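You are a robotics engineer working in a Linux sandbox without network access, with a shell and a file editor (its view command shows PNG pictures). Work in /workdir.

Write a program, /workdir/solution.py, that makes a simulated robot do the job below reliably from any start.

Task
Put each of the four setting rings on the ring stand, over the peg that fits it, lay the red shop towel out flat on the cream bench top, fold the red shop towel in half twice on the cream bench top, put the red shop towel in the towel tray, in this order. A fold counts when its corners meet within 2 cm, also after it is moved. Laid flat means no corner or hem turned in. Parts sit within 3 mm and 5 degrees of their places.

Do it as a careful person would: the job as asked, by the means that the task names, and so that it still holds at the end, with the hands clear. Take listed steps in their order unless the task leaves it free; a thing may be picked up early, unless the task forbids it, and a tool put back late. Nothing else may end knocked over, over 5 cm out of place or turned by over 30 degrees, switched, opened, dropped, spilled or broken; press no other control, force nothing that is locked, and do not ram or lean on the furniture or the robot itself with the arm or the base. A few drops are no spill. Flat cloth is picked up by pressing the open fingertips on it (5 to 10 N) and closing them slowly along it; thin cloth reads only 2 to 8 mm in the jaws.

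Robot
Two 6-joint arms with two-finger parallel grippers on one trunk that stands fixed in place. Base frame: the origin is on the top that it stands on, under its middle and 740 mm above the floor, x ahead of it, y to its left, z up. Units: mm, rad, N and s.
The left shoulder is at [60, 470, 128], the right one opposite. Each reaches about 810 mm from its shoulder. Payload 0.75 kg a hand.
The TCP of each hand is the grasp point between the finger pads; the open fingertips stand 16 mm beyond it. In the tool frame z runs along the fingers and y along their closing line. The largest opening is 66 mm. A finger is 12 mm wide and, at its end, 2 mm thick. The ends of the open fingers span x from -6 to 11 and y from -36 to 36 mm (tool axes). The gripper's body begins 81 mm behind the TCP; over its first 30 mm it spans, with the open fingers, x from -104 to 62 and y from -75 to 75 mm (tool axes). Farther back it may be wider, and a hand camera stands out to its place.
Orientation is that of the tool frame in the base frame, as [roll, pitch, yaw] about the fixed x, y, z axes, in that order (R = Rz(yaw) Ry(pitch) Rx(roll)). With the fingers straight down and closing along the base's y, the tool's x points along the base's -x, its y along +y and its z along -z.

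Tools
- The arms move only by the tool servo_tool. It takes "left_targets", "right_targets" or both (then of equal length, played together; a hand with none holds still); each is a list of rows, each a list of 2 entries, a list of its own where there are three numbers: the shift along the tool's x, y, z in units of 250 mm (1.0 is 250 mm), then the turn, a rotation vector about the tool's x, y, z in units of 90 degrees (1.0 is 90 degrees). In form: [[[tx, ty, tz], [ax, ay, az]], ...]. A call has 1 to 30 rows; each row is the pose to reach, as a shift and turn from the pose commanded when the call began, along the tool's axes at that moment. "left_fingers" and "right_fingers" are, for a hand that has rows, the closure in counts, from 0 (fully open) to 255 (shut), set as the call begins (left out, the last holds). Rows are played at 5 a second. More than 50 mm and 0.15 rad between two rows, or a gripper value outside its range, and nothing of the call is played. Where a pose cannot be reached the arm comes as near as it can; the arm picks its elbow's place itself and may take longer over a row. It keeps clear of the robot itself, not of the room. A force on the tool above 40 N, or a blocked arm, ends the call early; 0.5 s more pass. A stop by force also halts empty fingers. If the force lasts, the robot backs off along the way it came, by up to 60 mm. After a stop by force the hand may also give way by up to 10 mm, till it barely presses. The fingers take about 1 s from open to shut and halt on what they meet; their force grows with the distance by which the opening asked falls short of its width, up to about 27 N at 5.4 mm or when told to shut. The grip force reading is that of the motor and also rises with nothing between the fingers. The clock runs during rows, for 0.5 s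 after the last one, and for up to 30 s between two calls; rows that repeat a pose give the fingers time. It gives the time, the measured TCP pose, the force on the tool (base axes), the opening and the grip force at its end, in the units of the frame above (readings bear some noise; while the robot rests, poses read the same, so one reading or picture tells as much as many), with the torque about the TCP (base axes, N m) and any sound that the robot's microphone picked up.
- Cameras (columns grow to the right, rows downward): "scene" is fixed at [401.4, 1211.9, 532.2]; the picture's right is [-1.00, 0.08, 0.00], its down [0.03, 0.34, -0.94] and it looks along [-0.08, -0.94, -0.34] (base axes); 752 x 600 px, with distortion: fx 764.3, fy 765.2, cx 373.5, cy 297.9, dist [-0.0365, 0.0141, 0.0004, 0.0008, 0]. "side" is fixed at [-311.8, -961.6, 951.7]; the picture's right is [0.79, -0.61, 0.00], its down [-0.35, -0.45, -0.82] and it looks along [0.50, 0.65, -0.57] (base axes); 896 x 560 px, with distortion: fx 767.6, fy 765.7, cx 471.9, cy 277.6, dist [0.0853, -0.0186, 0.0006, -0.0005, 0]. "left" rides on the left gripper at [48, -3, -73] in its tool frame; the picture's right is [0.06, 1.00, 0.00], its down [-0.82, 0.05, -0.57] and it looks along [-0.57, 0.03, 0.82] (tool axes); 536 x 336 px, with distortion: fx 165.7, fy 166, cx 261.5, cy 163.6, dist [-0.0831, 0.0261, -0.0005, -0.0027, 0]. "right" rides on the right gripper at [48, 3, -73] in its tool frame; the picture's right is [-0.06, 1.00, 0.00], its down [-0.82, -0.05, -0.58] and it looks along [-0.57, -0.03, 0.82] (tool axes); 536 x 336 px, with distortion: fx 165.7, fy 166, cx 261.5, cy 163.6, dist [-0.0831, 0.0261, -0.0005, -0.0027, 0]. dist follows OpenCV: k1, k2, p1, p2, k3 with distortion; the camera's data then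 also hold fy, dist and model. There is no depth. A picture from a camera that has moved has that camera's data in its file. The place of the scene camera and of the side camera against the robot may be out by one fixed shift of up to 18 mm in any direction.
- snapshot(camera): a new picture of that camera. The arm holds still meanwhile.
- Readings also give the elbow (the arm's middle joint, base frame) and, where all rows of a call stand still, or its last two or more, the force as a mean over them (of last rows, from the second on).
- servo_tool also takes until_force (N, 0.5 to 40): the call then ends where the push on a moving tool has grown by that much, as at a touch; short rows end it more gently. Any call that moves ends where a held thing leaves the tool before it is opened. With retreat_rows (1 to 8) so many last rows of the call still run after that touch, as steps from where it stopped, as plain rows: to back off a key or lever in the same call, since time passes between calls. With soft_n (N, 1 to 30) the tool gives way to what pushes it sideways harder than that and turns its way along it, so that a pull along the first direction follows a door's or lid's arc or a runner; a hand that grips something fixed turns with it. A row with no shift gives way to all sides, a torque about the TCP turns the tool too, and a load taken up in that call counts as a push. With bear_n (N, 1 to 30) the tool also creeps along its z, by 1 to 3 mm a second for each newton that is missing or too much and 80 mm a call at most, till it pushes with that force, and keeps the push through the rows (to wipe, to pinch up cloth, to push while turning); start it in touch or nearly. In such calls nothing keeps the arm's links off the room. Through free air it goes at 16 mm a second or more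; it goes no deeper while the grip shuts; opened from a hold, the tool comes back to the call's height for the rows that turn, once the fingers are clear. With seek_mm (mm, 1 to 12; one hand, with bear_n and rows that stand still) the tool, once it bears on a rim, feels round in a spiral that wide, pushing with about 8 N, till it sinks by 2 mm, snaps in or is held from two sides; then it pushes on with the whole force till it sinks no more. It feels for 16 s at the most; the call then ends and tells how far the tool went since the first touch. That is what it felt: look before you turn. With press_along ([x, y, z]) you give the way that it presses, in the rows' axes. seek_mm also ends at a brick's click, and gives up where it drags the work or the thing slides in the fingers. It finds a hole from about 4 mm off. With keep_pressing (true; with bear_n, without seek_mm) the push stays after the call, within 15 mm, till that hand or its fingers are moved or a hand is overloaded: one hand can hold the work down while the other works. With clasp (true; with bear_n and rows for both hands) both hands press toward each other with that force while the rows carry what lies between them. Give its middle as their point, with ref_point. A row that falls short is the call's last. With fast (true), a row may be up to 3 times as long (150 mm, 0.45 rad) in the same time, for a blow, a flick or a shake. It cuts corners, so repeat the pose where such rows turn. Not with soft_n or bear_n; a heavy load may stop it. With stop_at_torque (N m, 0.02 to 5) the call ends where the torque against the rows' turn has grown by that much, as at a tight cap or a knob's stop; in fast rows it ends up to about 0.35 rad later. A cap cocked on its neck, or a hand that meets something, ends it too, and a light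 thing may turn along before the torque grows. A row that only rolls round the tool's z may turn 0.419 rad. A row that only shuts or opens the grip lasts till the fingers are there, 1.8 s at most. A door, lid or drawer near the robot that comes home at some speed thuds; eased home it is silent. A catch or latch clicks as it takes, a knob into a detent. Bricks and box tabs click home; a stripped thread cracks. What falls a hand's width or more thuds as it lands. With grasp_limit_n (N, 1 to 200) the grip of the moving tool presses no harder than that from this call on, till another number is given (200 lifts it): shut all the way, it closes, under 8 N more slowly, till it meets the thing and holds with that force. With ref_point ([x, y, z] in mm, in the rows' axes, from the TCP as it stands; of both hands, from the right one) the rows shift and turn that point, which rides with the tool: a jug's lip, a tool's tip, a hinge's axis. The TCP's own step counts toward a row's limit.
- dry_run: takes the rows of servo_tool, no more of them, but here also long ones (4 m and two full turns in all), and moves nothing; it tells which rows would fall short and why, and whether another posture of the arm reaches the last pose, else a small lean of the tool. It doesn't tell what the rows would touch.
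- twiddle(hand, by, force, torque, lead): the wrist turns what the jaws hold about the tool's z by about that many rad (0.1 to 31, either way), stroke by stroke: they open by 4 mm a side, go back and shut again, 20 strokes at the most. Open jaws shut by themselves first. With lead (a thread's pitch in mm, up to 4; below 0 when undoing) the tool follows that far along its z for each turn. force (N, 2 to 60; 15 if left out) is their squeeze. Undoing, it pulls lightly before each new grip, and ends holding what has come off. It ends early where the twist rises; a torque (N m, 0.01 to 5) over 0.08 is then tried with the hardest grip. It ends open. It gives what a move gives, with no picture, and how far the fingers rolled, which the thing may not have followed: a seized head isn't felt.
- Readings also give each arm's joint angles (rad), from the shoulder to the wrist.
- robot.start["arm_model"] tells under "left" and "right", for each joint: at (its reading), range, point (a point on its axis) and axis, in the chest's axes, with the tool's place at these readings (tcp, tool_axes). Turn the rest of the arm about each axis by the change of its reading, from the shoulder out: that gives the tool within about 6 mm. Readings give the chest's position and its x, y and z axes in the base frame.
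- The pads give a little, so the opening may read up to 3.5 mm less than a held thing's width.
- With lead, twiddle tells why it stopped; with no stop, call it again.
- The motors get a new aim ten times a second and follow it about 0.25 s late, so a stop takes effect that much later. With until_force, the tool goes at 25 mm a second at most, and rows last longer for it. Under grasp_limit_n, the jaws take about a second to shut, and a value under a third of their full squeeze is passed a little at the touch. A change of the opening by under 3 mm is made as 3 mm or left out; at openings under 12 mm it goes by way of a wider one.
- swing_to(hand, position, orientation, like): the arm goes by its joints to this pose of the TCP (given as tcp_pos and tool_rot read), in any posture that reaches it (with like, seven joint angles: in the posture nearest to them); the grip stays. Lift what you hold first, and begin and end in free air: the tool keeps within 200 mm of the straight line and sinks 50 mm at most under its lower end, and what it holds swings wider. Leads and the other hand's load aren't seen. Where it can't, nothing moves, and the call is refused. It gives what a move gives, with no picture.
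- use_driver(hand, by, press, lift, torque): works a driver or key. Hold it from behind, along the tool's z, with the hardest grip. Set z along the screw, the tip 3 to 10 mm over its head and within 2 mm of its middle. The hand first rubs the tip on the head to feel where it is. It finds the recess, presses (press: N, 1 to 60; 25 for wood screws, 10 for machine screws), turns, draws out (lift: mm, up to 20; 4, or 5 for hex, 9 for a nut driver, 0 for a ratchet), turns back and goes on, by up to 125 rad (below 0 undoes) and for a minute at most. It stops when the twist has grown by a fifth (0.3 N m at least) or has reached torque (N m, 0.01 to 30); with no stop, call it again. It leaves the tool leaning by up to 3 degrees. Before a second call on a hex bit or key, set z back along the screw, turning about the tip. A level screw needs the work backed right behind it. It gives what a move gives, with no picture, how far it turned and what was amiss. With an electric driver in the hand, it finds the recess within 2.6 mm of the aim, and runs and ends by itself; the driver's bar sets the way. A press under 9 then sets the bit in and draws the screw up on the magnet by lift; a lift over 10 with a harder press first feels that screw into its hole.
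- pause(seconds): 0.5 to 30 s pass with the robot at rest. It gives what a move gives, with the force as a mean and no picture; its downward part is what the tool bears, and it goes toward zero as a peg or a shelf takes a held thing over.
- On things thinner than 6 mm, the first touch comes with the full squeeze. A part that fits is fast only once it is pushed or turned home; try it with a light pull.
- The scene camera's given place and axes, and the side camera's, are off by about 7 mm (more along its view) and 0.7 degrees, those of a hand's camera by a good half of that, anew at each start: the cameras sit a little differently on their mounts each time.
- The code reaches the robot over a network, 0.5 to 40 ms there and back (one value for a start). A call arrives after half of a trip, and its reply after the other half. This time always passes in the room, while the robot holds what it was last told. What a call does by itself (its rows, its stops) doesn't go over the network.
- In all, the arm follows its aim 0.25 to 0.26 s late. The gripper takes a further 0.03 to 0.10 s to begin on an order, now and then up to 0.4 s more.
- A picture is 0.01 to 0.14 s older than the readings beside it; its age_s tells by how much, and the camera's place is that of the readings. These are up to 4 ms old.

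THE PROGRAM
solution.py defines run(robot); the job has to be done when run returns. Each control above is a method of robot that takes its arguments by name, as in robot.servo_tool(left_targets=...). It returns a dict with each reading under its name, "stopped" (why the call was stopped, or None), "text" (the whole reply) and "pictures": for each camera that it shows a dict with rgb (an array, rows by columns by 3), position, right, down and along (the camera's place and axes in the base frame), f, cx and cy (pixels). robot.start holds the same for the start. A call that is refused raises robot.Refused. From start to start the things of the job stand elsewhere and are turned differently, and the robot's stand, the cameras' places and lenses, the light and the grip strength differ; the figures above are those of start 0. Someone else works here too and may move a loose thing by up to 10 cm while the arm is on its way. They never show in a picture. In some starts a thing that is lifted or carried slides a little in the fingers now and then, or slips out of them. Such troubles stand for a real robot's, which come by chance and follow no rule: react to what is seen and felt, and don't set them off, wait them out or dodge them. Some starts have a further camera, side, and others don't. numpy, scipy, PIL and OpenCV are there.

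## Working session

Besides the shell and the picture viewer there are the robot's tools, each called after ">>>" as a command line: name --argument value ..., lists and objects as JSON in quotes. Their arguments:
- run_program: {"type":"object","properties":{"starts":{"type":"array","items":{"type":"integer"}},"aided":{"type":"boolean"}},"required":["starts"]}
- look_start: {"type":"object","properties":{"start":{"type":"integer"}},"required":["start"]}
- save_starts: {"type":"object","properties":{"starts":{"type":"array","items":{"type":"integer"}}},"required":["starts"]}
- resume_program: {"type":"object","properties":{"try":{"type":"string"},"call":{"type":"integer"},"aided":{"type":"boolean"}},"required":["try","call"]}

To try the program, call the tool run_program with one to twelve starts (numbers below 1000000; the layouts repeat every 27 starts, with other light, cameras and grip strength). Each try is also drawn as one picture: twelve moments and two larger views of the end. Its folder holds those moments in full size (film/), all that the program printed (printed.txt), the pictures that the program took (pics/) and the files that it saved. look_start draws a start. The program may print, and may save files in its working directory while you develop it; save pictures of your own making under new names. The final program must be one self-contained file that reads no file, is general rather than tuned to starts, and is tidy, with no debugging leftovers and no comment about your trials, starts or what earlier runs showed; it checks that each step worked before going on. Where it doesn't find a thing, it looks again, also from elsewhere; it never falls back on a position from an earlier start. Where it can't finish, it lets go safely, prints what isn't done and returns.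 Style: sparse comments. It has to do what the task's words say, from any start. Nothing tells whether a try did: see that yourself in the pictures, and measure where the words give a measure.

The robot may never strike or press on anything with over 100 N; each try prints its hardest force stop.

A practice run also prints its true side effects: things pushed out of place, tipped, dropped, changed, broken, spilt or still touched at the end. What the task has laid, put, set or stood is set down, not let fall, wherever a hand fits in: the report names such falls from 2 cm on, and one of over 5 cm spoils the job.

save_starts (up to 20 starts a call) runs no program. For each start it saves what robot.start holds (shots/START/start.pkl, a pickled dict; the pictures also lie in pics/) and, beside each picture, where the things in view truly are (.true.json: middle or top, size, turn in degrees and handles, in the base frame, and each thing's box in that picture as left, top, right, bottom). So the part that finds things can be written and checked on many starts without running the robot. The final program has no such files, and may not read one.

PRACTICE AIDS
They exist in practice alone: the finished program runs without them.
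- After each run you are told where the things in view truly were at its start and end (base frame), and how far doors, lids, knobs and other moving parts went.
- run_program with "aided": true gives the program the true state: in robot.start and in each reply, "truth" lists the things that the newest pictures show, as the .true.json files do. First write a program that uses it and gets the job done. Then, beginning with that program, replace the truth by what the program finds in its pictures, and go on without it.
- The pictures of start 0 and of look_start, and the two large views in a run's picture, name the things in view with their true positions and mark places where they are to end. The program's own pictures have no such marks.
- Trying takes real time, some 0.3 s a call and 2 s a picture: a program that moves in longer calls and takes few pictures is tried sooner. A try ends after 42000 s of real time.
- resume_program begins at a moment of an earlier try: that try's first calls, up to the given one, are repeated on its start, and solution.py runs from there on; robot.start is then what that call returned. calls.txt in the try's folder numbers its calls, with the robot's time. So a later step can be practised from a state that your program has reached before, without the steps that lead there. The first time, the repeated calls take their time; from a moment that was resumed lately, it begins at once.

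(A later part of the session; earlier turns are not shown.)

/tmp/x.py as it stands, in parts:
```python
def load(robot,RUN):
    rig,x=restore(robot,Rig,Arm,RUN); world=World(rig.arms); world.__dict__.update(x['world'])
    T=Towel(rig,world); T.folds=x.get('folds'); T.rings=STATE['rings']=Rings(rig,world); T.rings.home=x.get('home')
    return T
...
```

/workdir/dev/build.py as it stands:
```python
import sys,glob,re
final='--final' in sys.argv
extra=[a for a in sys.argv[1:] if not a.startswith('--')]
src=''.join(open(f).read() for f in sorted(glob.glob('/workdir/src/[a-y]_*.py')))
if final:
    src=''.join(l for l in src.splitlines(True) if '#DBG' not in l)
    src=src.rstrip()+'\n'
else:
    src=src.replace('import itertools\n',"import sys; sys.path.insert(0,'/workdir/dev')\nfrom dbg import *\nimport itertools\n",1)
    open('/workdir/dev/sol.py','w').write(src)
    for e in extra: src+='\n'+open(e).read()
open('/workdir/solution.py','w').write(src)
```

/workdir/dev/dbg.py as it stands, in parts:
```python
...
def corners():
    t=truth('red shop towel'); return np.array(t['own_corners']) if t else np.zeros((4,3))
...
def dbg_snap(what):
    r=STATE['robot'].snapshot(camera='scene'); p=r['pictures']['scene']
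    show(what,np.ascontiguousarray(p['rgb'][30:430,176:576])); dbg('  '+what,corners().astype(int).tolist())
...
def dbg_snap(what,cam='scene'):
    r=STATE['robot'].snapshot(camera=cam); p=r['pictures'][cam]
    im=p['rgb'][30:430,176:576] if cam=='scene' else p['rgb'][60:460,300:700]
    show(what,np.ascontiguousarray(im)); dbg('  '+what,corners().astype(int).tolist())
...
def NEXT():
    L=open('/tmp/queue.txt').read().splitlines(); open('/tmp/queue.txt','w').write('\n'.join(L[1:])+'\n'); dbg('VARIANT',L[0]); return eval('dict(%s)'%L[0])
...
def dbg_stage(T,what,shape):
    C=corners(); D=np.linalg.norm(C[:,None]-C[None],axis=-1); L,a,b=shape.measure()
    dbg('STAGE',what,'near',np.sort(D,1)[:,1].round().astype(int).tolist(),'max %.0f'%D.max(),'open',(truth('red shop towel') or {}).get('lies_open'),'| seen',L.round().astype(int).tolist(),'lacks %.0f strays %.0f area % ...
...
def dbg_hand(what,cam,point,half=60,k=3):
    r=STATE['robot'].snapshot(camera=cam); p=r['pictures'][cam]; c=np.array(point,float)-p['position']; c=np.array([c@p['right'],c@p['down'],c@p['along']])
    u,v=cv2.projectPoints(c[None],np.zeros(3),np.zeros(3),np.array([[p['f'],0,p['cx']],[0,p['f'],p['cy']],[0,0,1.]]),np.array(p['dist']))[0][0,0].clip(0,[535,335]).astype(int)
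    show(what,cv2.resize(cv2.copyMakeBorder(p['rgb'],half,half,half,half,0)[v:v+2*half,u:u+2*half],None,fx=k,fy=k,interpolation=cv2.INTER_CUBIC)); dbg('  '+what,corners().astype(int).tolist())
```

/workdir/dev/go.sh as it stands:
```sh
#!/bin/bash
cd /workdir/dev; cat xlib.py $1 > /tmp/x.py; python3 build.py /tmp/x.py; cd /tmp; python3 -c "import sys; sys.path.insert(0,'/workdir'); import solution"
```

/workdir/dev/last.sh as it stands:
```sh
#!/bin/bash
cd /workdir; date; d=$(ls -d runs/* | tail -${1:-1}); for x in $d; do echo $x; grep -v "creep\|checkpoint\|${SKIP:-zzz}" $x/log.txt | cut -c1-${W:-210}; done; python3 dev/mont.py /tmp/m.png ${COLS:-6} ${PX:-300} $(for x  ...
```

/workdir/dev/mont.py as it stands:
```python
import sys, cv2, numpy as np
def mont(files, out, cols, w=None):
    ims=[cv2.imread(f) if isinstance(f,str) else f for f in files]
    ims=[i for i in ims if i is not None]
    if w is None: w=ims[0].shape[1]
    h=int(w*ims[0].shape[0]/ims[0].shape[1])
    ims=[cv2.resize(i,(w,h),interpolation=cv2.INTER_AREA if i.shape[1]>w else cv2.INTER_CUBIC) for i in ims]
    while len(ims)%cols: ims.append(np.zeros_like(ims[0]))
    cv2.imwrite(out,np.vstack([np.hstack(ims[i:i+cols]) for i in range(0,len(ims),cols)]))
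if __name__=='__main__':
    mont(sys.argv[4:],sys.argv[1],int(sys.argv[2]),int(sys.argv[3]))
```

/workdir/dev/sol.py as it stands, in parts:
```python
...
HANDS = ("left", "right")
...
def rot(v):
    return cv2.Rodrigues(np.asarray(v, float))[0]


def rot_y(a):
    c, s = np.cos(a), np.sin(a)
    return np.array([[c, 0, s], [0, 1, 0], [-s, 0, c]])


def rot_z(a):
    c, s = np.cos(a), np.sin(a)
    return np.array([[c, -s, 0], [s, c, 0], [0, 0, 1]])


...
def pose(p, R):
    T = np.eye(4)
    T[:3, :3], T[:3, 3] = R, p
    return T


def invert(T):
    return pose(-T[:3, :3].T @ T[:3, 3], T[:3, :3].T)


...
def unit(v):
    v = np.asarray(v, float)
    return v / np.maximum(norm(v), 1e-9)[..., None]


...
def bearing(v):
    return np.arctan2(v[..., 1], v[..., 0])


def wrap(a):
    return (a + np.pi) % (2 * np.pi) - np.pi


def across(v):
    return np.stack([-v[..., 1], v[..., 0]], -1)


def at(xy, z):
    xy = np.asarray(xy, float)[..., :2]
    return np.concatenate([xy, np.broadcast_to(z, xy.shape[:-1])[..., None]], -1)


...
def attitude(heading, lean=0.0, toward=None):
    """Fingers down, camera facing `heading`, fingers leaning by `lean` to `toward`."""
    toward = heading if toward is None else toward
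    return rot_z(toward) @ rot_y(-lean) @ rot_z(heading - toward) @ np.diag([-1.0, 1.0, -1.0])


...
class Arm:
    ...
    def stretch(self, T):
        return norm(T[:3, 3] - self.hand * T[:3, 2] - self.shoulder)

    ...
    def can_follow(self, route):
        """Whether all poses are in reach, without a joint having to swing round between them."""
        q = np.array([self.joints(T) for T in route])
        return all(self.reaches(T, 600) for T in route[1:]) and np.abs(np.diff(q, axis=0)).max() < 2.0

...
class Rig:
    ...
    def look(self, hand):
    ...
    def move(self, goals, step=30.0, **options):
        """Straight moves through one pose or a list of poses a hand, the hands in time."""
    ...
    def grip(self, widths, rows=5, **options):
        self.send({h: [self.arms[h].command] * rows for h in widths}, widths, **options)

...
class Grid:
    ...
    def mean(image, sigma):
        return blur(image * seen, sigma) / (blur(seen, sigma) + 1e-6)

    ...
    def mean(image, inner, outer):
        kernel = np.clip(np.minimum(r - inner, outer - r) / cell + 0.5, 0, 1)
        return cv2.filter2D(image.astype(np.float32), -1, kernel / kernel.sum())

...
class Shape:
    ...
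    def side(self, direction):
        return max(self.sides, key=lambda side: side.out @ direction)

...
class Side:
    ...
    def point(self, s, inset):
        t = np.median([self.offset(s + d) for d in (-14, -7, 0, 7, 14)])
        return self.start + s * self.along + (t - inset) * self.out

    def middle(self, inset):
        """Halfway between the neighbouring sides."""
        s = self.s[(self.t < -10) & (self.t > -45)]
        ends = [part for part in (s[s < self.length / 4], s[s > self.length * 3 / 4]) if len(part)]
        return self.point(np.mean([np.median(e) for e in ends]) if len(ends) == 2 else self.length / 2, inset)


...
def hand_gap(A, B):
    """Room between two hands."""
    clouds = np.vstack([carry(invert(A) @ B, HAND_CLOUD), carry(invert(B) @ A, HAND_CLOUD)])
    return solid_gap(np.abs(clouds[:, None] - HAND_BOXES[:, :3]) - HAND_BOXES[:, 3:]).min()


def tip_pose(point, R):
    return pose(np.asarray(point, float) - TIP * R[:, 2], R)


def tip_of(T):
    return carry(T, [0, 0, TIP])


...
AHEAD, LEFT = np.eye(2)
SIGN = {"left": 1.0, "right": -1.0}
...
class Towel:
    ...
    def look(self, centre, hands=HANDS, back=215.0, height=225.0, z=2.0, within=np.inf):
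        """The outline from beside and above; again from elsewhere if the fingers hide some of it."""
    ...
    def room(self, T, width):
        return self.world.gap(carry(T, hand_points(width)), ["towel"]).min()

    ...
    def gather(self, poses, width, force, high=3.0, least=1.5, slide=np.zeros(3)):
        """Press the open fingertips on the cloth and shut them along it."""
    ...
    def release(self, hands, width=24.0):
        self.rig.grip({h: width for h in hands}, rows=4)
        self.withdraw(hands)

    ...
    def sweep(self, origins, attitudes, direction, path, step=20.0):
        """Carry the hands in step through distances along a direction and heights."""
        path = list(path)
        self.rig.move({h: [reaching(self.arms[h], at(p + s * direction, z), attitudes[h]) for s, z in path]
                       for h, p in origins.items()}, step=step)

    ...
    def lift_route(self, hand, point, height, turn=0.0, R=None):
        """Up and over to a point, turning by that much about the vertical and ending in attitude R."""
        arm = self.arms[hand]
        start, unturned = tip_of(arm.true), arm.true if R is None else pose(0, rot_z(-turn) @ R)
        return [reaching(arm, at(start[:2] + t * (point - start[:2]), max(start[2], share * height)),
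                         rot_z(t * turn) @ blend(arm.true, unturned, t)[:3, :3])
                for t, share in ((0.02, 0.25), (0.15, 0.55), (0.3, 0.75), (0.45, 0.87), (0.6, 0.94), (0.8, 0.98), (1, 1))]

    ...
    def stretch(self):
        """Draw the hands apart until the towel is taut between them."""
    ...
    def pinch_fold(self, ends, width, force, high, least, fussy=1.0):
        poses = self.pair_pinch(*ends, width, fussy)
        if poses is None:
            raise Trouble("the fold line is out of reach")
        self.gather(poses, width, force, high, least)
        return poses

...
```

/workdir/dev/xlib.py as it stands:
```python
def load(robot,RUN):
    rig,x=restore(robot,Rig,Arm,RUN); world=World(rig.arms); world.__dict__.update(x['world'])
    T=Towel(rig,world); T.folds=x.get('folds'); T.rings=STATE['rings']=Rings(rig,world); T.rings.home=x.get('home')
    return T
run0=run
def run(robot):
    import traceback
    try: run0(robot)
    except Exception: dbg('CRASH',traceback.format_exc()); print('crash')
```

```bash
cd /workdir && cat > dev/x_e7.py <<'E'
def run0(robot):
    V=NEXT(); T=load(robot,V.pop('ck','051_start7/ck_381')); shape=T.look(np.array([305.,35])); go(T,shape,**V)
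def go(T,shape,W=50,F=10,back=130,paths=(),bias=0):
    ends = shape.side(-AHEAD).middle(18)+bias*LEFT, shape.side(AHEAD).middle(12)+bias*LEFT
    poses = T.pinch_fold(ends, W, F, 4, 1.5, 5.0)
    dbg_snap('pinched')
    attitudes = {h: P[:3, :3] for h, P in poses.items()}
    line = unit(tip_of(poses["left"]) - tip_of(poses["right"]))[:2]
    direction = -across(line) * np.sign(line[0])
    starts = {h: tip_of(P)[:2] - back * direction for h, P in poses.items()}
    T.rig.move({h: T.lift_route(h, starts[h], 170) for h in HANDS}, step=25)
    dbg_snap('hang5')
    for p in paths:
        T.sweep(starts, attitudes, direction, p); dbg_hand('at%d'%p[-1][0],'right',tip_of(T.arms['right'].true),100,2); dbg([tip_of(a.true).round() for a in T.arms.values()])
    T.release(HANDS)
    shape=T.look(shape.centre + 65 * direction,back=195,height=170,z=5); dbg_stage(T,'fold2',shape)
E
dev/go.sh x_e7.py; cat > /tmp/queue.txt <<'E'
paths=[[(0,150),(60,125),(130,70)],[(180,30)],[(220,12)],[(270,6)]]
E
```

```text
(no output)
```

>>> resume_program --try "051_start7" --call 381 --aided true

```text
start 7: the program ran to its end; ended at 694 s after 27 calls; force stops 0; side effects: none; picture: runs/054_start7/film.png
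truly, at the start (base frame, mm): ring stand middle [527.0, 318.0, 21.0], turned 86.0 degrees; tiny setting ring middle [417.0, 4.0, 8.0], turned 16.0 degrees; small setting ring middle [631.0, -111.0, 8.0], turned 122.0 degrees; middle setting ring middle [618.0, -465.0, 8.0], turned -24.0 degrees; large setting ring middle [552.0, -157.0, 8.0], turned 102.0 degrees; red shop towel middle [273.0, 329.0, 19.0], its own corners [[255.0, 321.0, 1.0], [223.0, 259.0, 10.0], [207.0, 273.0, 7.0], [371.0, 427.0, 4.0]], 22% lying open; cream bench top top [335.0, 30.0, 0.0], turned -90.0 degrees; towel tray top [320.0, -320.0, 4.0], turned -90.0 degrees; towel tray middle [320.0, -320.0, 15.0], turned -90.0 degrees
truly, at the end (base frame, mm): ring stand middle [615.0, 327.0, 21.0], turned 62.0 degrees; tiny setting ring middle [571.0, 246.0, 28.0], turned -19.0 degrees; small setting ring middle [596.0, 291.0, 28.0], turned 99.0 degrees; middle setting ring middle [623.0, 343.0, 28.0], turned 59.0 degrees; large setting ring middle [653.0, 401.0, 28.0], turned 104.0 degrees; red shop towel middle [297.0, -38.0, 5.0], its own corners [[225.0, 50.0, 5.0], [224.0, 20.0, 1.0], [235.0, 43.0, 1.0], [231.0, 49.0, 3.0]], 26% lying open; cream bench top top [335.0, 30.0, 0.0], turned -90.0 degrees; towel tray top [320.0, -320.0, 4.0], turned -90.0 degrees; towel tray middle [320.0, -320.0, 15.0], turned -90.0 degrees
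```

```bash
cd /workdir && SKIP="hover\|pressed\|KEEP" COLS=4 dev/last.sh 1
```

```text
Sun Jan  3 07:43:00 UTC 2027
runs/054_start7
[0 0s] VARIANT paths=[[(0,150),(60,125),(130,70)],[(180,30)],[(220,12)],[(270,6)]]
[384 656s] shape area 0.52 len [156, 316, 145, 305] bow [2, 4, 6, 3] corners [[231, 193], [225, -123], [370, -119], [388, 186]] | true [[223, 197, 3], [222, -115, 3], [222, -121, 1], [228, 196, 1]] 0.50 22.00
[389 673s]   shut left at [370.  31.] err [-0.1 -0.6  3. ] closing -0.6 lean 0.30 F 11.32 w 3.30
[389 673s]   shut right at [242.  35.] err [-0.7  2.7  2.9] closing -2.6 lean 0.00 F 11.98 w 4.20
[392 674s]   pinched [[224, 180, 3], [218, -96, 3], [218, -102, 1], [229, 180, 1]]
[394 678s]   hang5 [[223, 187, 30], [228, 159, 30], [234, 159, 18], [228, 174, 23]]
[396 681s]   at130 [[224, 161, 4], [223, 123, 1], [232, 148, 1], [230, 157, 3]]
[396 681s] [array([370.,  31.,  69.]), array([242.,  36.,  69.])]
[398 682s]   at180 [[222, 131, 4], [220, 97, 1], [230, 121, 1], [228, 130, 2]]
[398 682s] [array([366., -16.,  26.]), array([239., -14.,  27.])]
[400 684s]   at220 [[225, 94, 5], [224, 65, 1], [235, 88, 1], [230, 93, 3]]
[400 684s] [array([365., -58.,  10.]), array([240., -54.,  11.])]
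[402 685s]   at270 [[227, 43, 5], [225, 14, 1], [237, 37, 1], [233, 42, 3]]
[402 685s] [array([ 365., -112.,   10.]), array([ 238., -103.,    8.])]
[408 694s] shape area 0.27 len [159, 156, 157, 152] bow [5, 2, 1, 2] corners [[231, 48], [217, -108], [374, -121], [390, 30]] | true [[225, 50, 5], [224, 20, 1], [235, 43, 1], [231, 49, 3]] 0.26 27.00
[408 694s] STAGE fold2 near [6, 25, 7, 6] max 30 open 0.26 | seen [163, 157, 154, 160] lacks 9 strays 6 area 0.268 | [[225, 50, 5], [224, 20, 1], [235, 43, 1], [231, 49, 3]]
```

View /tmp/m.png

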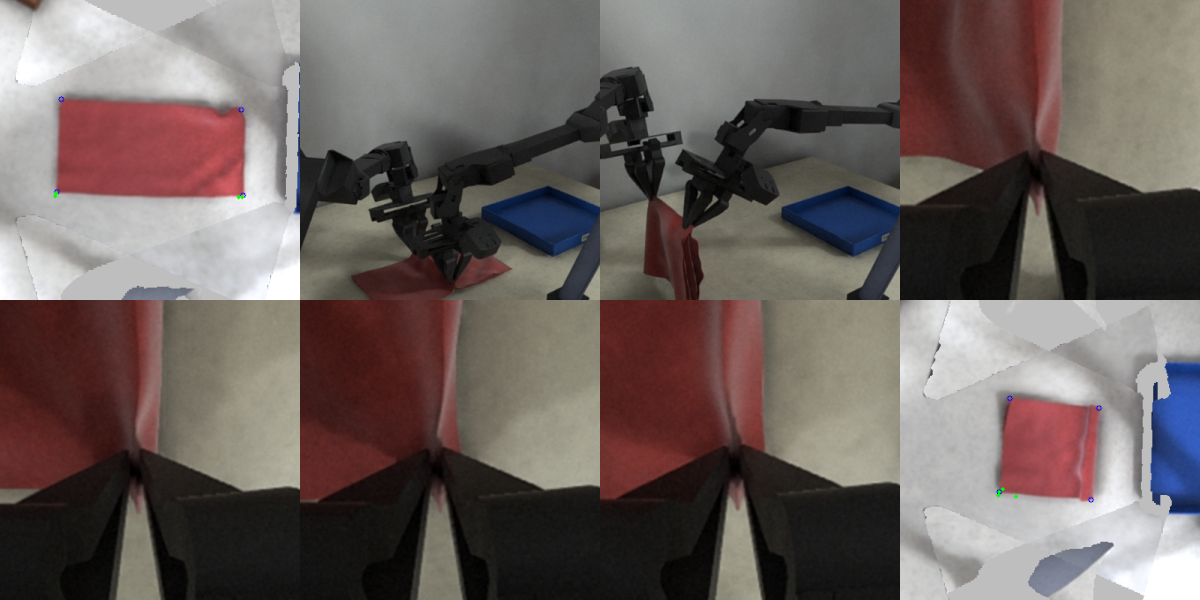

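```bash
cd /workdir && cat > dev/x_e8.py <<'E'
def run0(robot):
    V=NEXT(); T=load(robot,V.pop('ck','051_start7/ck_381')); shape=T.look(np.array([305.,35])); go(T,shape,**V)
def rel(T,what):
    STATE['robot'].snapshot(camera='scene'); C=corners()
    dbg(what,[(h,T.arms[h].width,((C[k]-tip_of(T.arms[h].true))*[1,SIGN[h],1]).round().astype(int).tolist()) for h,k in (('left',[0,3]),('right',[1,2]))])
def go(T,shape,W=36,inset=14,ear=14,tilt=0.0,F=8,turn=0.0):
    poses={}; pts={}
    for h in HANDS:
        end=shape.side(SIGN[h]*LEFT); s=end.length-ear if h=='left' else ear
        pts[h]=p=end.point(s,inset)
        poses[h]=tip_pose(at(p,0),rot_z(SIGN[h]*turn)@rot(tilt*at(end.along,0))@attitude(bearing(-SIGN[h]*end.along)))
    T.gather(poses,W,F,4,0.5)
    for h in HANDS: dbg_hand('pinched',h,tip_of(T.arms[h].true),50,3)
    rel(T,'PINCH')
    P=lambda s,z: {h:tip_pose(at(pts[h]-SIGN[h]*s*LEFT,z),poses[h][:3,:3]) for h in HANDS}
    T.rig.move(P(30,90),step=15); rel(T,'UP'); dbg_snap('up')
    T.rig.move(P(70,12),step=15); rel(T,'DOWN')
    T.rig.grip({h:40 for h in HANDS}); rel(T,'OPEN')
E
dev/go.sh x_e8.py; cat > /tmp/queue.txt <<'E'
W=36,inset=14
W=44,inset=17,tilt=0.08
W=30,inset=8,tilt=0.25
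E
```

```text
(no output)
```

>>> resume_program --try "051_start7" --call 381 --aided true

```text
start 7: the program ran to its end; ended at 676 s after 20 calls; force stops 0; side effects: shop towel is still touched; picture: runs/055_start7/film.png
truly, at the start (base frame, mm): ring stand middle [527.0, 318.0, 21.0], turned 86.0 degrees; tiny setting ring middle [417.0, 4.0, 8.0], turned 16.0 degrees; small setting ring middle [631.0, -111.0, 8.0], turned 122.0 degrees; middle setting ring middle [618.0, -465.0, 8.0], turned -24.0 degrees; large setting ring middle [552.0, -157.0, 8.0], turned 102.0 degrees; red shop towel middle [273.0, 329.0, 19.0], its own corners [[255.0, 321.0, 1.0], [223.0, 259.0, 10.0], [207.0, 273.0, 7.0], [371.0, 427.0, 4.0]], 22% lying open; cream bench top top [335.0, 30.0, 0.0], turned -90.0 degrees; towel tray top [320.0, -320.0, 4.0], turned -90.0 degrees; towel tray middle [320.0, -320.0, 15.0], turned -90.0 degrees
truly, at the end (base frame, mm): ring stand middle [615.0, 327.0, 21.0], turned 62.0 degrees; tiny setting ring middle [571.0, 246.0, 28.0], turned -19.0 degrees; small setting ring middle [596.0, 291.0, 28.0], turned 99.0 degrees; middle setting ring middle [623.0, 343.0, 28.0], turned 59.0 degrees; large setting ring middle [653.0, 401.0, 28.0], turned 104.0 degrees; red shop towel middle [286.0, 58.0, 5.0], its own corners [[229.0, 124.0, 9.0], [218.0, -19.0, 13.0], [219.0, -23.0, 13.0], [226.0, 211.0, 2.0]], 44% lying open; cream bench top top [335.0, 30.0, 0.0], turned -90.0 degrees; towel tray top [320.0, -320.0, 4.0], turned -90.0 degrees; towel tray middle [320.0, -320.0, 15.0], turned -90.0 degrees
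```

>>> resume_program --try "051_start7" --call 381 --aided true

```text
start 7: the program ran to its end; ended at 676 s after 20 calls; force stops 0; side effects: shop towel is still touched; picture: runs/056_start7/film.png
truly, at the start (base frame, mm): ring stand middle [527.0, 318.0, 21.0], turned 86.0 degrees; tiny setting ring middle [417.0, 4.0, 8.0], turned 16.0 degrees; small setting ring middle [631.0, -111.0, 8.0], turned 122.0 degrees; middle setting ring middle [618.0, -465.0, 8.0], turned -24.0 degrees; large setting ring middle [552.0, -157.0, 8.0], turned 102.0 degrees; red shop towel middle [273.0, 329.0, 19.0], its own corners [[255.0, 321.0, 1.0], [223.0, 259.0, 10.0], [207.0, 273.0, 7.0], [371.0, 427.0, 4.0]], 22% lying open; cream bench top top [335.0, 30.0, 0.0], turned -90.0 degrees; towel tray top [320.0, -320.0, 4.0], turned -90.0 degrees; towel tray middle [320.0, -320.0, 15.0], turned -90.0 degrees
truly, at the end (base frame, mm): ring stand middle [615.0, 327.0, 21.0], turned 62.0 degrees; tiny setting ring middle [571.0, 246.0, 28.0], turned -19.0 degrees; small setting ring middle [596.0, 291.0, 28.0], turned 99.0 degrees; middle setting ring middle [623.0, 343.0, 28.0], turned 59.0 degrees; large setting ring middle [653.0, 401.0, 28.0], turned 104.0 degrees; red shop towel middle [281.0, 36.0, 7.0], its own corners [[221.0, 116.0, 12.0], [279.0, -7.0, 12.0], [234.0, -32.0, 17.0], [234.0, 98.0, 15.0]], 39% lying open; cream bench top top [335.0, 30.0, 0.0], turned -90.0 degrees; towel tray top [320.0, -320.0, 4.0], turned -90.0 degrees; towel tray middle [320.0, -320.0, 15.0], turned -90.0 degrees
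```

>>> resume_program --try "051_start7" --call 381 --aided true

```text
start 7: the program ran to its end; ended at 678 s after 20 calls; force stops 0; side effects: shop towel is still touched; picture: runs/057_start7/film.png
truly, at the start (base frame, mm): ring stand middle [527.0, 318.0, 21.0], turned 86.0 degrees; tiny setting ring middle [417.0, 4.0, 8.0], turned 16.0 degrees; small setting ring middle [631.0, -111.0, 8.0], turned 122.0 degrees; middle setting ring middle [618.0, -465.0, 8.0], turned -24.0 degrees; large setting ring middle [552.0, -157.0, 8.0], turned 102.0 degrees; red shop towel middle [273.0, 329.0, 19.0], its own corners [[255.0, 321.0, 1.0], [223.0, 259.0, 10.0], [207.0, 273.0, 7.0], [371.0, 427.0, 4.0]], 22% lying open; cream bench top top [335.0, 30.0, 0.0], turned -90.0 degrees; towel tray top [320.0, -320.0, 4.0], turned -90.0 degrees; towel tray middle [320.0, -320.0, 15.0], turned -90.0 degrees
truly, at the end (base frame, mm): ring stand middle [615.0, 327.0, 21.0], turned 62.0 degrees; tiny setting ring middle [571.0, 246.0, 28.0], turned -19.0 degrees; small setting ring middle [596.0, 291.0, 28.0], turned 99.0 degrees; middle setting ring middle [623.0, 343.0, 28.0], turned 59.0 degrees; large setting ring middle [653.0, 401.0, 28.0], turned 104.0 degrees; red shop towel middle [288.0, 44.0, 5.0], its own corners [[222.0, 127.0, 23.0], [217.0, -46.0, 16.0], [220.0, -45.0, 12.0], [226.0, 199.0, 2.0]], 45% lying open; cream bench top top [335.0, 30.0, 0.0], turned -90.0 degrees; towel tray top [320.0, -320.0, 4.0], turned -90.0 degrees; towel tray middle [320.0, -320.0, 15.0], turned -90.0 degrees
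```

```bash
cd /workdir && SKIP="hover\|KEEP\|shape\|pinched\|  up" COLS=4 PX=260 dev/last.sh 3
```

```text
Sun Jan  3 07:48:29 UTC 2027
runs/055_start7
[0 0s] VARIANT W=36,inset=14
[388 666s]   pressed left at [245. 179.] err [ 0.8 -2.1  3. ] closing -2.1 lean 0.00 F 10.86 w 36.20
[388 666s]   pressed right at [ 239. -109.] err [0.3 3.8 2.7] closing 3.8 lean 0.00 F 8.97 w 35.50
[389 669s]   shut left at [245. 179.] err [-0.7 -5.2  3.3] closing -5.2 lean 0.00 F 9.72 w 2.30
[389 669s]   shut right at [ 239. -109.] err [-1.4  6.4  2.8] closing 6.4 lean 0.00 F 10.00 w 2.60
[394 670s] PINCH [('left', 2.3, [[-21, 4, -2], [-24, 25, -13]]), ('right', 2.6, [[-16, -4, 12], [-13, -3, 11]])]
[396 672s] UP [('left', 2.2, [[-21, 3, -3], [-31, 46, -90]]), ('right', 2.6, [[-16, -4, 11], [-13, -3, 10]])]
[399 674s] DOWN [('left', 2.3, [[-20, 3, -2], [-28, 85, -10]]), ('right', 2.6, [[-16, -5, 12], [-13, -4, 11]])]
[401 676s] OPEN [('left', 40.3, [[-18, 11, -3], [-21, 98, -10]]), ('right', 40.5, [[-21, -22, 3], [-20, -18, 3]])]
runs/056_start7
[0 0s] VARIANT W=44,inset=17,tilt=0.08
[388 666s]   pressed left at [245. 176.] err [ 0.3 -0.3  2.8] closing -0.5 lean 0.08 F 10.49 w 43.50
[388 666s]   pressed right at [ 239. -106.] err [-1.1  1.2  2.5] closing 1.4 lean 0.08 F 11.60 w 43.50
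[389 669s]   shut left at [245. 176.] err [ 0.7 -2.1  3.3] closing -2.3 lean 0.08 F 8.27 w 2.50
[389 669s]   shut right at [ 239. -106.] err [-1.5  2.2  4.3] closing 2.6 lean 0.08 F 10.95 w 7.40
[394 670s] PINCH [('left', 2.5, [[-21, 4, 1], [-17, 3, 1]]), ('right', 3.1, [[-12, -2, 12], [-13, -3, 1]])]
[396 672s] UP [('left', 2.5, [[-20, 4, 2], [-16, 3, 2]]), ('right', 2.9, [[-12, -3, 12], [-14, -3, 1]])]
[399 674s] DOWN [('left', 2.5, [[-19, 4, 2], [-16, 3, 2]]), ('right', 3.4, [[-14, -3, 13], [-16, -3, 1]])]
[401 676s] OPEN [('left', 40.4, [[-25, 11, -2], [-12, -7, 1]]), ('right', 40.4, [[42, -27, 0], [-3, -2, 5]])]
runs/057_start7
[0 0s] VARIANT W=30,inset=8,tilt=0.25
[388 667s]   pressed left at [245. 185.] err [0.8 0.3 5.2] closing -1.0 lean 0.25 F 11.01 w 29.80
[388 667s]   pressed right at [ 239. -115.] err [-0.5  1.1  5. ] closing 2.3 lean 0.25 F 11.03 w 29.90
[389 670s]   shut left at [245. 185.] err [ 2.6 -2.   3.9] closing -2.8 lean 0.25 F 9.57 w 2.70
[389 670s]   shut right at [ 239. -115.] err [0.6 2.3 4.8] closing 3.4 lean 0.25 F 9.69 w 3.70
[394 672s] PINCH [('left', 1.8, [[-23, 3, 1], [-16, 15, -12]]), ('right', 2.1, [[-17, -3, 0], [-17, -3, -2]])]
[396 674s] UP [('left', 1.7, [[-23, 3, 0], [-19, 43, -89]]), ('right', 2.0, [[-17, -3, 0], [-16, -1, -6]])]
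[399 676s] DOWN [('left', 1.7, [[-22, 3, 0], [-22, 82, -13]]), ('right', 2.0, [[-18, -3, 0], [-17, 0, -5]])]
[401 678s] OPEN [('left', 39.7, [[-26, 13, 8], [-22, 85, -13]]), ('right', 40.0, [[-20, 3, 5], [-17, 2, 1]])]
```

View /tmp/m.png

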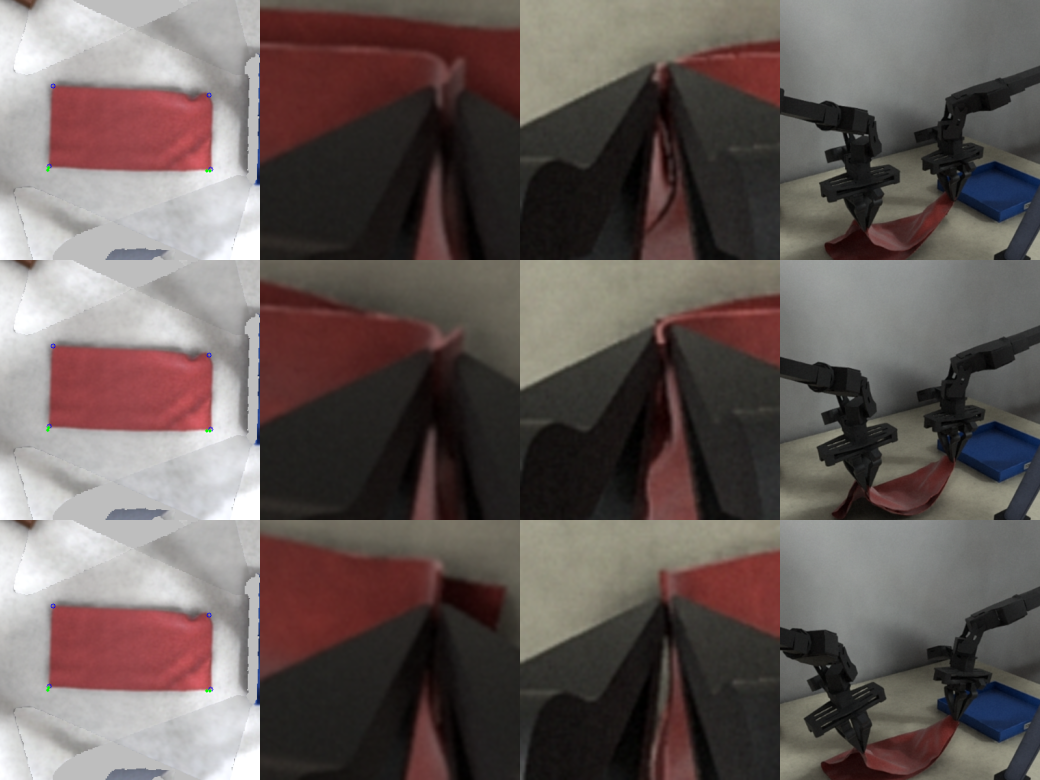

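```bash
cd /workdir && cat > dev/x_e8.py <<'E'
def run0(robot):
    V=NEXT(); T=load(robot,V.pop('ck','051_start7/ck_381')); shape=T.look(np.array([305.,35])); go(T,shape,**V)
def rel(T,what,tips=None):
    STATE['robot'].snapshot(camera='scene'); C=corners(); tips=tips or {h:tip_of(T.arms[h].true) for h in HANDS}
    dbg(what,[(h,T.arms[h].width,((C[k]-tips[h])*[1,SIGN[h],1]).round().astype(int).tolist()) for h,k in (('left',[0,3]),('right',[1,2]))]); return tips
def go(T,shape,c=22,g=10,ear=12,tilt=0.04,F=8,turn=0.0,low=12):
    poses={}; pts={}; W=c+g; inset=c-W/2
    for h in HANDS:
        end=shape.side(SIGN[h]*LEFT); s=end.length-ear+6 if h=='left' else ear-3
        pts[h]=p=end.point(s,inset-3*(h=='left'))
        poses[h]=tip_pose(at(p,0),rot_z(SIGN[h]*turn)@rot(tilt*at(end.along,0))@attitude(bearing(-SIGN[h]*end.along)))
    rel(T,'BEFORE',{h:at(pts[h],0) for h in HANDS})
    T.gather(poses,W,F,4,0.5)
    for h in HANDS: dbg_hand('pinched',h,tip_of(T.arms[h].true),50,3)
    P=lambda s,z: {h:tip_pose(at(pts[h]-SIGN[h]*s*LEFT,z),poses[h][:3,:3]) for h in HANDS}
    T.rig.move(P(30,90),step=15)
    T.rig.move(P(80,low),step=15); tips=rel(T,'DOWN')
    T.rig.grip({h:30 for h in HANDS}); rel(T,'OPEN',tips)
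    T.rig.move({'left':P(115,low)['left'],'right':P(80,low)['right']},step=8)
    T.rig.move({'left':[P(115,50)['left'],P(50,60)['left']]},step=15)
    T.rig.move({'right':P(115,low)['right']},step=8)
    T.rig.move({'right':P(115,50)['right']},step=15)
    rel(T,'WIPED',tips)
E
sed -i 's/P(80,low)/P(55,low)/g; s/P(115,/P(90,/g; s/P(50,60)/P(20,60)/' dev/x_e8.py
dev/go.sh x_e8.py; cat > /tmp/queue.txt <<'E'
c=20
c=26
c=32
E
```

```text
(no output)
```

>>> resume_program --try "051_start7" --call 381 --aided true

```text
start 7: the program ran to its end; ended at 669 s after 10 calls; force stops 0; side effects: shop towel is still touched; picture: runs/058_start7/film.png
truly, at the start (base frame, mm): ring stand middle [527.0, 318.0, 21.0], turned 86.0 degrees; tiny setting ring middle [417.0, 4.0, 8.0], turned 16.0 degrees; small setting ring middle [631.0, -111.0, 8.0], turned 122.0 degrees; middle setting ring middle [618.0, -465.0, 8.0], turned -24.0 degrees; large setting ring middle [552.0, -157.0, 8.0], turned 102.0 degrees; red shop towel middle [273.0, 329.0, 19.0], its own corners [[255.0, 321.0, 1.0], [223.0, 259.0, 10.0], [207.0, 273.0, 7.0], [371.0, 427.0, 4.0]], 22% lying open; cream bench top top [335.0, 30.0, 0.0], turned -90.0 degrees; towel tray top [320.0, -320.0, 4.0], turned -90.0 degrees; towel tray middle [320.0, -320.0, 15.0], turned -90.0 degrees
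truly, at the end (base frame, mm): ring stand middle [615.0, 327.0, 21.0], turned 62.0 degrees; tiny setting ring middle [571.0, 246.0, 28.0], turned -19.0 degrees; small setting ring middle [596.0, 291.0, 28.0], turned 99.0 degrees; middle setting ring middle [623.0, 343.0, 28.0], turned 59.0 degrees; large setting ring middle [653.0, 401.0, 28.0], turned 104.0 degrees; red shop towel middle [294.0, 31.0, 3.0], its own corners [[218.0, 182.0, 4.0], [221.0, -109.0, 15.0], [234.0, -109.0, 13.0], [219.0, 184.0, 1.0]], 49% lying open; cream bench top top [335.0, 30.0, 0.0], turned -90.0 degrees; towel tray top [320.0, -320.0, 4.0], turned -90.0 degrees; towel tray middle [320.0, -320.0, 15.0], turned -90.0 degrees
crash
```

>>> resume_program --try "051_start7" --call 381 --aided true

```text
start 7: the program ran to its end; ended at 683 s after 23 calls; force stops 0; side effects: none; picture: runs/059_start7/film.png
truly, at the start (base frame, mm): ring stand middle [527.0, 318.0, 21.0], turned 86.0 degrees; tiny setting ring middle [417.0, 4.0, 8.0], turned 16.0 degrees; small setting ring middle [631.0, -111.0, 8.0], turned 122.0 degrees; middle setting ring middle [618.0, -465.0, 8.0], turned -24.0 degrees; large setting ring middle [552.0, -157.0, 8.0], turned 102.0 degrees; red shop towel middle [273.0, 329.0, 19.0], its own corners [[255.0, 321.0, 1.0], [223.0, 259.0, 10.0], [207.0, 273.0, 7.0], [371.0, 427.0, 4.0]], 22% lying open; cream bench top top [335.0, 30.0, 0.0], turned -90.0 degrees; towel tray top [320.0, -320.0, 4.0], turned -90.0 degrees; towel tray middle [320.0, -320.0, 15.0], turned -90.0 degrees
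truly, at the end (base frame, mm): ring stand middle [615.0, 327.0, 21.0], turned 62.0 degrees; tiny setting ring middle [571.0, 246.0, 28.0], turned -19.0 degrees; small setting ring middle [596.0, 291.0, 28.0], turned 99.0 degrees; middle setting ring middle [623.0, 343.0, 28.0], turned 59.0 degrees; large setting ring middle [653.0, 401.0, 28.0], turned 104.0 degrees; red shop towel middle [270.0, 31.0, 3.0], its own corners [[256.0, 77.0, 8.0], [282.0, -24.0, 3.0], [191.0, -115.0, 1.0], [246.0, 130.0, 22.0]], 48% lying open; cream bench top top [335.0, 30.0, 0.0], turned -90.0 degrees; towel tray top [320.0, -320.0, 4.0], turned -90.0 degrees; towel tray middle [320.0, -320.0, 15.0], turned -90.0 degrees
```

>>> resume_program --try "051_start7" --call 381 --aided true

```text
start 7: the program ran to its end; ended at 684 s after 23 calls; force stops 0; side effects: none; picture: runs/060_start7/film.png
truly, at the start (base frame, mm): ring stand middle [527.0, 318.0, 21.0], turned 86.0 degrees; tiny setting ring middle [417.0, 4.0, 8.0], turned 16.0 degrees; small setting ring middle [631.0, -111.0, 8.0], turned 122.0 degrees; middle setting ring middle [618.0, -465.0, 8.0], turned -24.0 degrees; large setting ring middle [552.0, -157.0, 8.0], turned 102.0 degrees; red shop towel middle [273.0, 329.0, 19.0], its own corners [[255.0, 321.0, 1.0], [223.0, 259.0, 10.0], [207.0, 273.0, 7.0], [371.0, 427.0, 4.0]], 22% lying open; cream bench top top [335.0, 30.0, 0.0], turned -90.0 degrees; towel tray top [320.0, -320.0, 4.0], turned -90.0 degrees; towel tray middle [320.0, -320.0, 15.0], turned -90.0 degrees
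truly, at the end (base frame, mm): ring stand middle [615.0, 327.0, 21.0], turned 62.0 degrees; tiny setting ring middle [571.0, 246.0, 28.0], turned -19.0 degrees; small setting ring middle [596.0, 291.0, 28.0], turned 99.0 degrees; middle setting ring middle [623.0, 343.0, 28.0], turned 59.0 degrees; large setting ring middle [653.0, 401.0, 28.0], turned 104.0 degrees; red shop towel middle [272.0, 65.0, 5.0], its own corners [[208.0, 187.0, 1.0], [212.0, -38.0, 16.0], [201.0, -62.0, 23.0], [211.0, 171.0, 1.0]], 46% lying open; cream bench top top [335.0, 30.0, 0.0], turned -90.0 degrees; towel tray top [320.0, -320.0, 4.0], turned -90.0 degrees; towel tray middle [320.0, -320.0, 15.0], turned -90.0 degrees
```

```bash
cd /workdir && SKIP="hover\|KEEP\|shape\|pinched\|  up\|pressed" COLS=6 PX=200 dev/last.sh 3
```

```text
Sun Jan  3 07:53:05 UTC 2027
runs/058_start7
[0 0s] VARIANT c=20
[385 656s] BEFORE [('left', 66.0, [[-14, 6, 3], [-9, 5, 1]]), ('right', 65.8, [[-12, -3, 3], [-12, 3, 1]])]
[390 668s]   shut left at [237. 191.] err [-0.6 -3.   3.7] closing -3.2 lean 0.04 F 9.93 w 7.90
[390 668s]   shut right at [ 234. -118.] err [-1.6  6.4  2.6] closing 6.6 lean 0.04 F 10.66 w 1.80
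[391 669s] CRASH Traceback (most recent call last):
  File "solution.py", line 1988, in run
    try: run0(robot)
         ~~~~^^^^^^^
  File "solution.py", line 1991, in run0
                                                                                                ~~^^^^^^^^^^^^^
  File "solution.py", line 2002, in go
    T.gather(poses,W,F,4,0.5)
    ~~~~~~~~^^^^^^^^^^^^^^^^^
  File "solution.py", line 1598, in gather
    rig.get_in_step(h, shifted(poses[h], 14 * UP + slide))
    ~~~~~~~~~~~~~~~^^^^^^^^^^^^^^^^^^^^^^^^^^^^^^^^^^^^^^^
  File "solution.py", line 377, in get_in_step
    raise Trouble(self.stopped)
<run_path>.Trouble: stopped (left hand): the held thing left the tool; the commanded pose is now the measured one

runs/059_start7
[0 0s] VARIANT c=26
[385 656s] BEFORE [('left', 66.0, [[-15, 9, 3], [-10, 8, 1]]), ('right', 65.8, [[-12, 0, 3], [-12, 6, 1]])]
[390 668s]   shut left at [238. 188.] err [-0.5 -2.9  3.5] closing -3.0 lean 0.04 F 9.95 w 7.60
[390 668s]   shut right at [ 234. -115.] err [-0.2  6.6  2.6] closing 6.7 lean 0.04 F 10.99 w 2.00
[397 674s] DOWN [('left', 1.8, [[-13, 3, 1], [-6, 2, 0]]), ('right', 1.9, [[-10, -4, 14], [-8, -3, 14]])]
[399 676s] OPEN [('left', 29.8, [[-23, -3, 3], [-14, 4, 11]]), ('right', 29.9, [[-10, -5, 23], [13, 4, 17]])]
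[404 683s] WIPED [('left', 29.8, [[18, -57, -6], [8, -4, 8]]), ('right', 29.9, [[49, -36, -8], [-42, 55, -10]])]
runs/060_start7
[0 0s] VARIANT c=32
[385 656s] BEFORE [('left', 66.0, [[-14, 12, 3], [-9, 11, 1]]), ('right', 65.8, [[-12, 3, 3], [-12, 9, 1]])]
[390 670s]   shut left at [237. 185.] err [ 0.5 -5.6  2.8] closing -5.6 lean 0.04 F 10.13 w 2.10
[390 670s]   shut right at [ 234. -112.] err [-1.7  8.5  2.5] closing 8.7 lean 0.04 F 10.51 w 1.80
[397 675s] DOWN [('left', 2.1, [[-14, 3, 10], [-9, 2, -1]]), ('right', 1.6, [[-4, -4, 12], [2, -4, 14]])]
[399 677s] OPEN [('left', 30.1, [[-15, 8, -12], [-7, 2, -7]]), ('right', 29.6, [[-11, -1, 7], [-7, 5, 12]])]
[404 684s] WIPED [('left', 30.1, [[-30, 56, -12], [-27, 40, -12]]), ('right', 29.6, [[-21, -18, 5], [-32, 6, 12]])]
```

View /tmp/m.png

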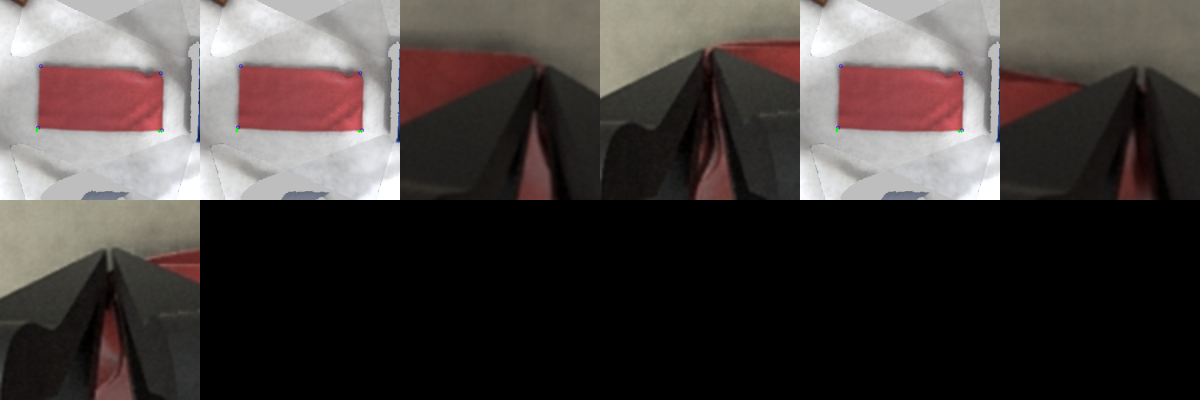

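```bash
cd /workdir && cat > dev/x_e9.py <<'E'
def run0(robot):
    V=NEXT(); T=load(robot,V.pop('ck','051_start7/ck_381')); shape=T.look(np.array([305.,35])); globals()[V.pop('f')](T,shape,**V)
def pair_frame(point,heading,tilt=0.0):
    return pose(point,rot_z(heading)@rot_y(tilt))
def A(T,shape,W=50,F=10,tilt=0.9,low=24,bias=0,x0=560,path=((50,125),(120,70),(190,35)),travel=230,op=24):
    ends = shape.side(-AHEAD).middle(18)+bias*LEFT, shape.side(AHEAD).middle(12)+bias*LEFT
    poses = T.pinch_fold(ends, W, F, 4, 1.5, 5.0)
    a,b=tip_of(poses['left']),tip_of(poses['right']); mid=(a+b)/2; h0=bearing(a-b)+np.pi/2
    back=invert(pair_frame(mid,h0)); rel={h:back@P for h,P in poses.items()}
    turn=wrap(np.pi-h0); start=np.array([x0,35.])
    def go(frames,step):
        R={h:[f@rel[h] for f in frames] for h in HANDS}
        dbg('stretch',[[int(T.arms[h].stretch(P)) for P in R[h]] for h in HANDS],[T.arms[h].can_follow([T.arms[h].true]+R[h]) for h in HANDS])
        T.rig.move(R,step=step)
    go([pair_frame(at(mid[:2]+s*(start-mid[:2]),z),h0+t*turn,s*tilt) for t,s,z in ((0,0,60),(0.25,0,110),(0.5,0.1,150),(0.75,0.3,170),(1,0.6,172),(1,1,172))],25)
    dbg_snap('hang5')
    go([pair_frame(at(start-s*AHEAD,z),np.pi,tilt) for s,z in [(0,152),*path,(travel,low)]],20)
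    dbg_snap('down'); dbg_hand('down','left',tip_of(T.arms['left'].true),100,2)
    T.release(HANDS,op)
    shape=T.look(start-(travel-65)*AHEAD,back=195,height=170,z=5); dbg_stage(T,'fold2',shape)
def C(T,shape,c=30,g=8,ear=14,H=170,short=20,low=13,op=36):
    end=shape.side(-LEFT); W=c+g; inset=c-W/2
    pts={'left':end.point(ear,inset),'right':end.point(end.length-16,inset)}
    poses={'left':tip_pose(at(pts['left'],0),rot(-0.03*at(end.along,0))@attitude(bearing(end.along),0.25)),'right':tip_pose(at(pts['right'],0),attitude(bearing(-end.along),0.15))}
    dbg('gap',hand_gap(*poses.values()),[T.arms[h].stretch(P) for h,P in poses.items()],[T.room(P,W) for P in poses.values()])
    T.gather(poses,W,8,4,1.0)
    dbg_hand('pinched','left',tip_of(T.arms['left'].true),50,3)
    R={'left':attitude(bearing(end.along),0.0),'right':attitude(bearing(-end.along),0.4)}; d=shape.side(-AHEAD).along*-1
    T.sweep(pts,R,d,[(15,70),(30,H),(90,H-45)])
    dbg_snap('apex'); C_=corners(); tgt=C_[np.argsort(C_[:,2])[:2]].mean(0); L=(tgt[:2]-pts['left'])@d-short
    T.sweep(pts,R,d,[(L-25,low+18),(L,low)],14)
    dbg_snap('down'); dbg([tip_of(a.true).round() for a in T.arms.values()])
    T.release(HANDS,op)
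    shape=T.look(tgt[:2]+[75,-75],back=195,height=170,z=5); dbg_stage(T,'fold2',shape)
E
dev/go.sh x_e9.py; cat > /tmp/queue.txt <<'E'
f='A'
f='C'
E
```

```text
(no output)
```

>>> resume_program --try "051_start7" --call 381 --aided true

```text
start 7: the program ran to its end; ended at 674 s after 10 calls; force stops 0; side effects: shop towel is still touched; picture: runs/061_start7/film.png
truly, at the start (base frame, mm): ring stand middle [527.0, 318.0, 21.0], turned 86.0 degrees; tiny setting ring middle [417.0, 4.0, 8.0], turned 16.0 degrees; small setting ring middle [631.0, -111.0, 8.0], turned 122.0 degrees; middle setting ring middle [618.0, -465.0, 8.0], turned -24.0 degrees; large setting ring middle [552.0, -157.0, 8.0], turned 102.0 degrees; red shop towel middle [273.0, 329.0, 19.0], its own corners [[255.0, 321.0, 1.0], [223.0, 259.0, 10.0], [207.0, 273.0, 7.0], [371.0, 427.0, 4.0]], 22% lying open; cream bench top top [335.0, 30.0, 0.0], turned -90.0 degrees; towel tray top [320.0, -320.0, 4.0], turned -90.0 degrees; towel tray middle [320.0, -320.0, 15.0], turned -90.0 degrees
truly, at the end (base frame, mm): ring stand middle [615.0, 327.0, 21.0], turned 62.0 degrees; tiny setting ring middle [571.0, 246.0, 28.0], turned -19.0 degrees; small setting ring middle [596.0, 291.0, 28.0], turned 99.0 degrees; middle setting ring middle [623.0, 343.0, 28.0], turned 59.0 degrees; large setting ring middle [653.0, 401.0, 28.0], turned 104.0 degrees; red shop towel middle [295.0, 37.0, 4.0], its own corners [[224.0, 181.0, 3.0], [218.0, -96.0, 3.0], [218.0, -102.0, 1.0], [228.0, 180.0, 1.0]], 46% lying open; cream bench top top [335.0, 30.0, 0.0], turned -90.0 degrees; towel tray top [320.0, -320.0, 4.0], turned -90.0 degrees; towel tray middle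 [320.0, -320.0, 15.0], turned -90.0 degrees
crash
```

>>> resume_program --try "051_start7" --call 381 --aided true

```text
start 7: the program ran to its end; ended at 664 s after 6 calls; force stops 0; side effects: none; picture: runs/062_start7/film.png
truly, at the start (base frame, mm): ring stand middle [527.0, 318.0, 21.0], turned 86.0 degrees; tiny setting ring middle [417.0, 4.0, 8.0], turned 16.0 degrees; small setting ring middle [631.0, -111.0, 8.0], turned 122.0 degrees; middle setting ring middle [618.0, -465.0, 8.0], turned -24.0 degrees; large setting ring middle [552.0, -157.0, 8.0], turned 102.0 degrees; red shop towel middle [273.0, 329.0, 19.0], its own corners [[255.0, 321.0, 1.0], [223.0, 259.0, 10.0], [207.0, 273.0, 7.0], [371.0, 427.0, 4.0]], 22% lying open; cream bench top top [335.0, 30.0, 0.0], turned -90.0 degrees; towel tray top [320.0, -320.0, 4.0], turned -90.0 degrees; towel tray middle [320.0, -320.0, 15.0], turned -90.0 degrees
truly, at the end (base frame, mm): ring stand middle [615.0, 327.0, 21.0], turned 62.0 degrees; tiny setting ring middle [571.0, 246.0, 28.0], turned -19.0 degrees; small setting ring middle [596.0, 291.0, 28.0], turned 99.0 degrees; middle setting ring middle [623.0, 343.0, 28.0], turned 59.0 degrees; large setting ring middle [653.0, 401.0, 28.0], turned 104.0 degrees; red shop towel middle [296.0, 37.0, 3.0], its own corners [[223.0, 197.0, 3.0], [222.0, -115.0, 3.0], [222.0, -121.0, 1.0], [228.0, 196.0, 1.0]], 50% lying open; cream bench top top [335.0, 30.0, 0.0], turned -90.0 degrees; towel tray top [320.0, -320.0, 4.0], turned -90.0 degrees; towel tray middle [320.0, -320.0, 15.0], turned -90.0 degrees
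crash
```

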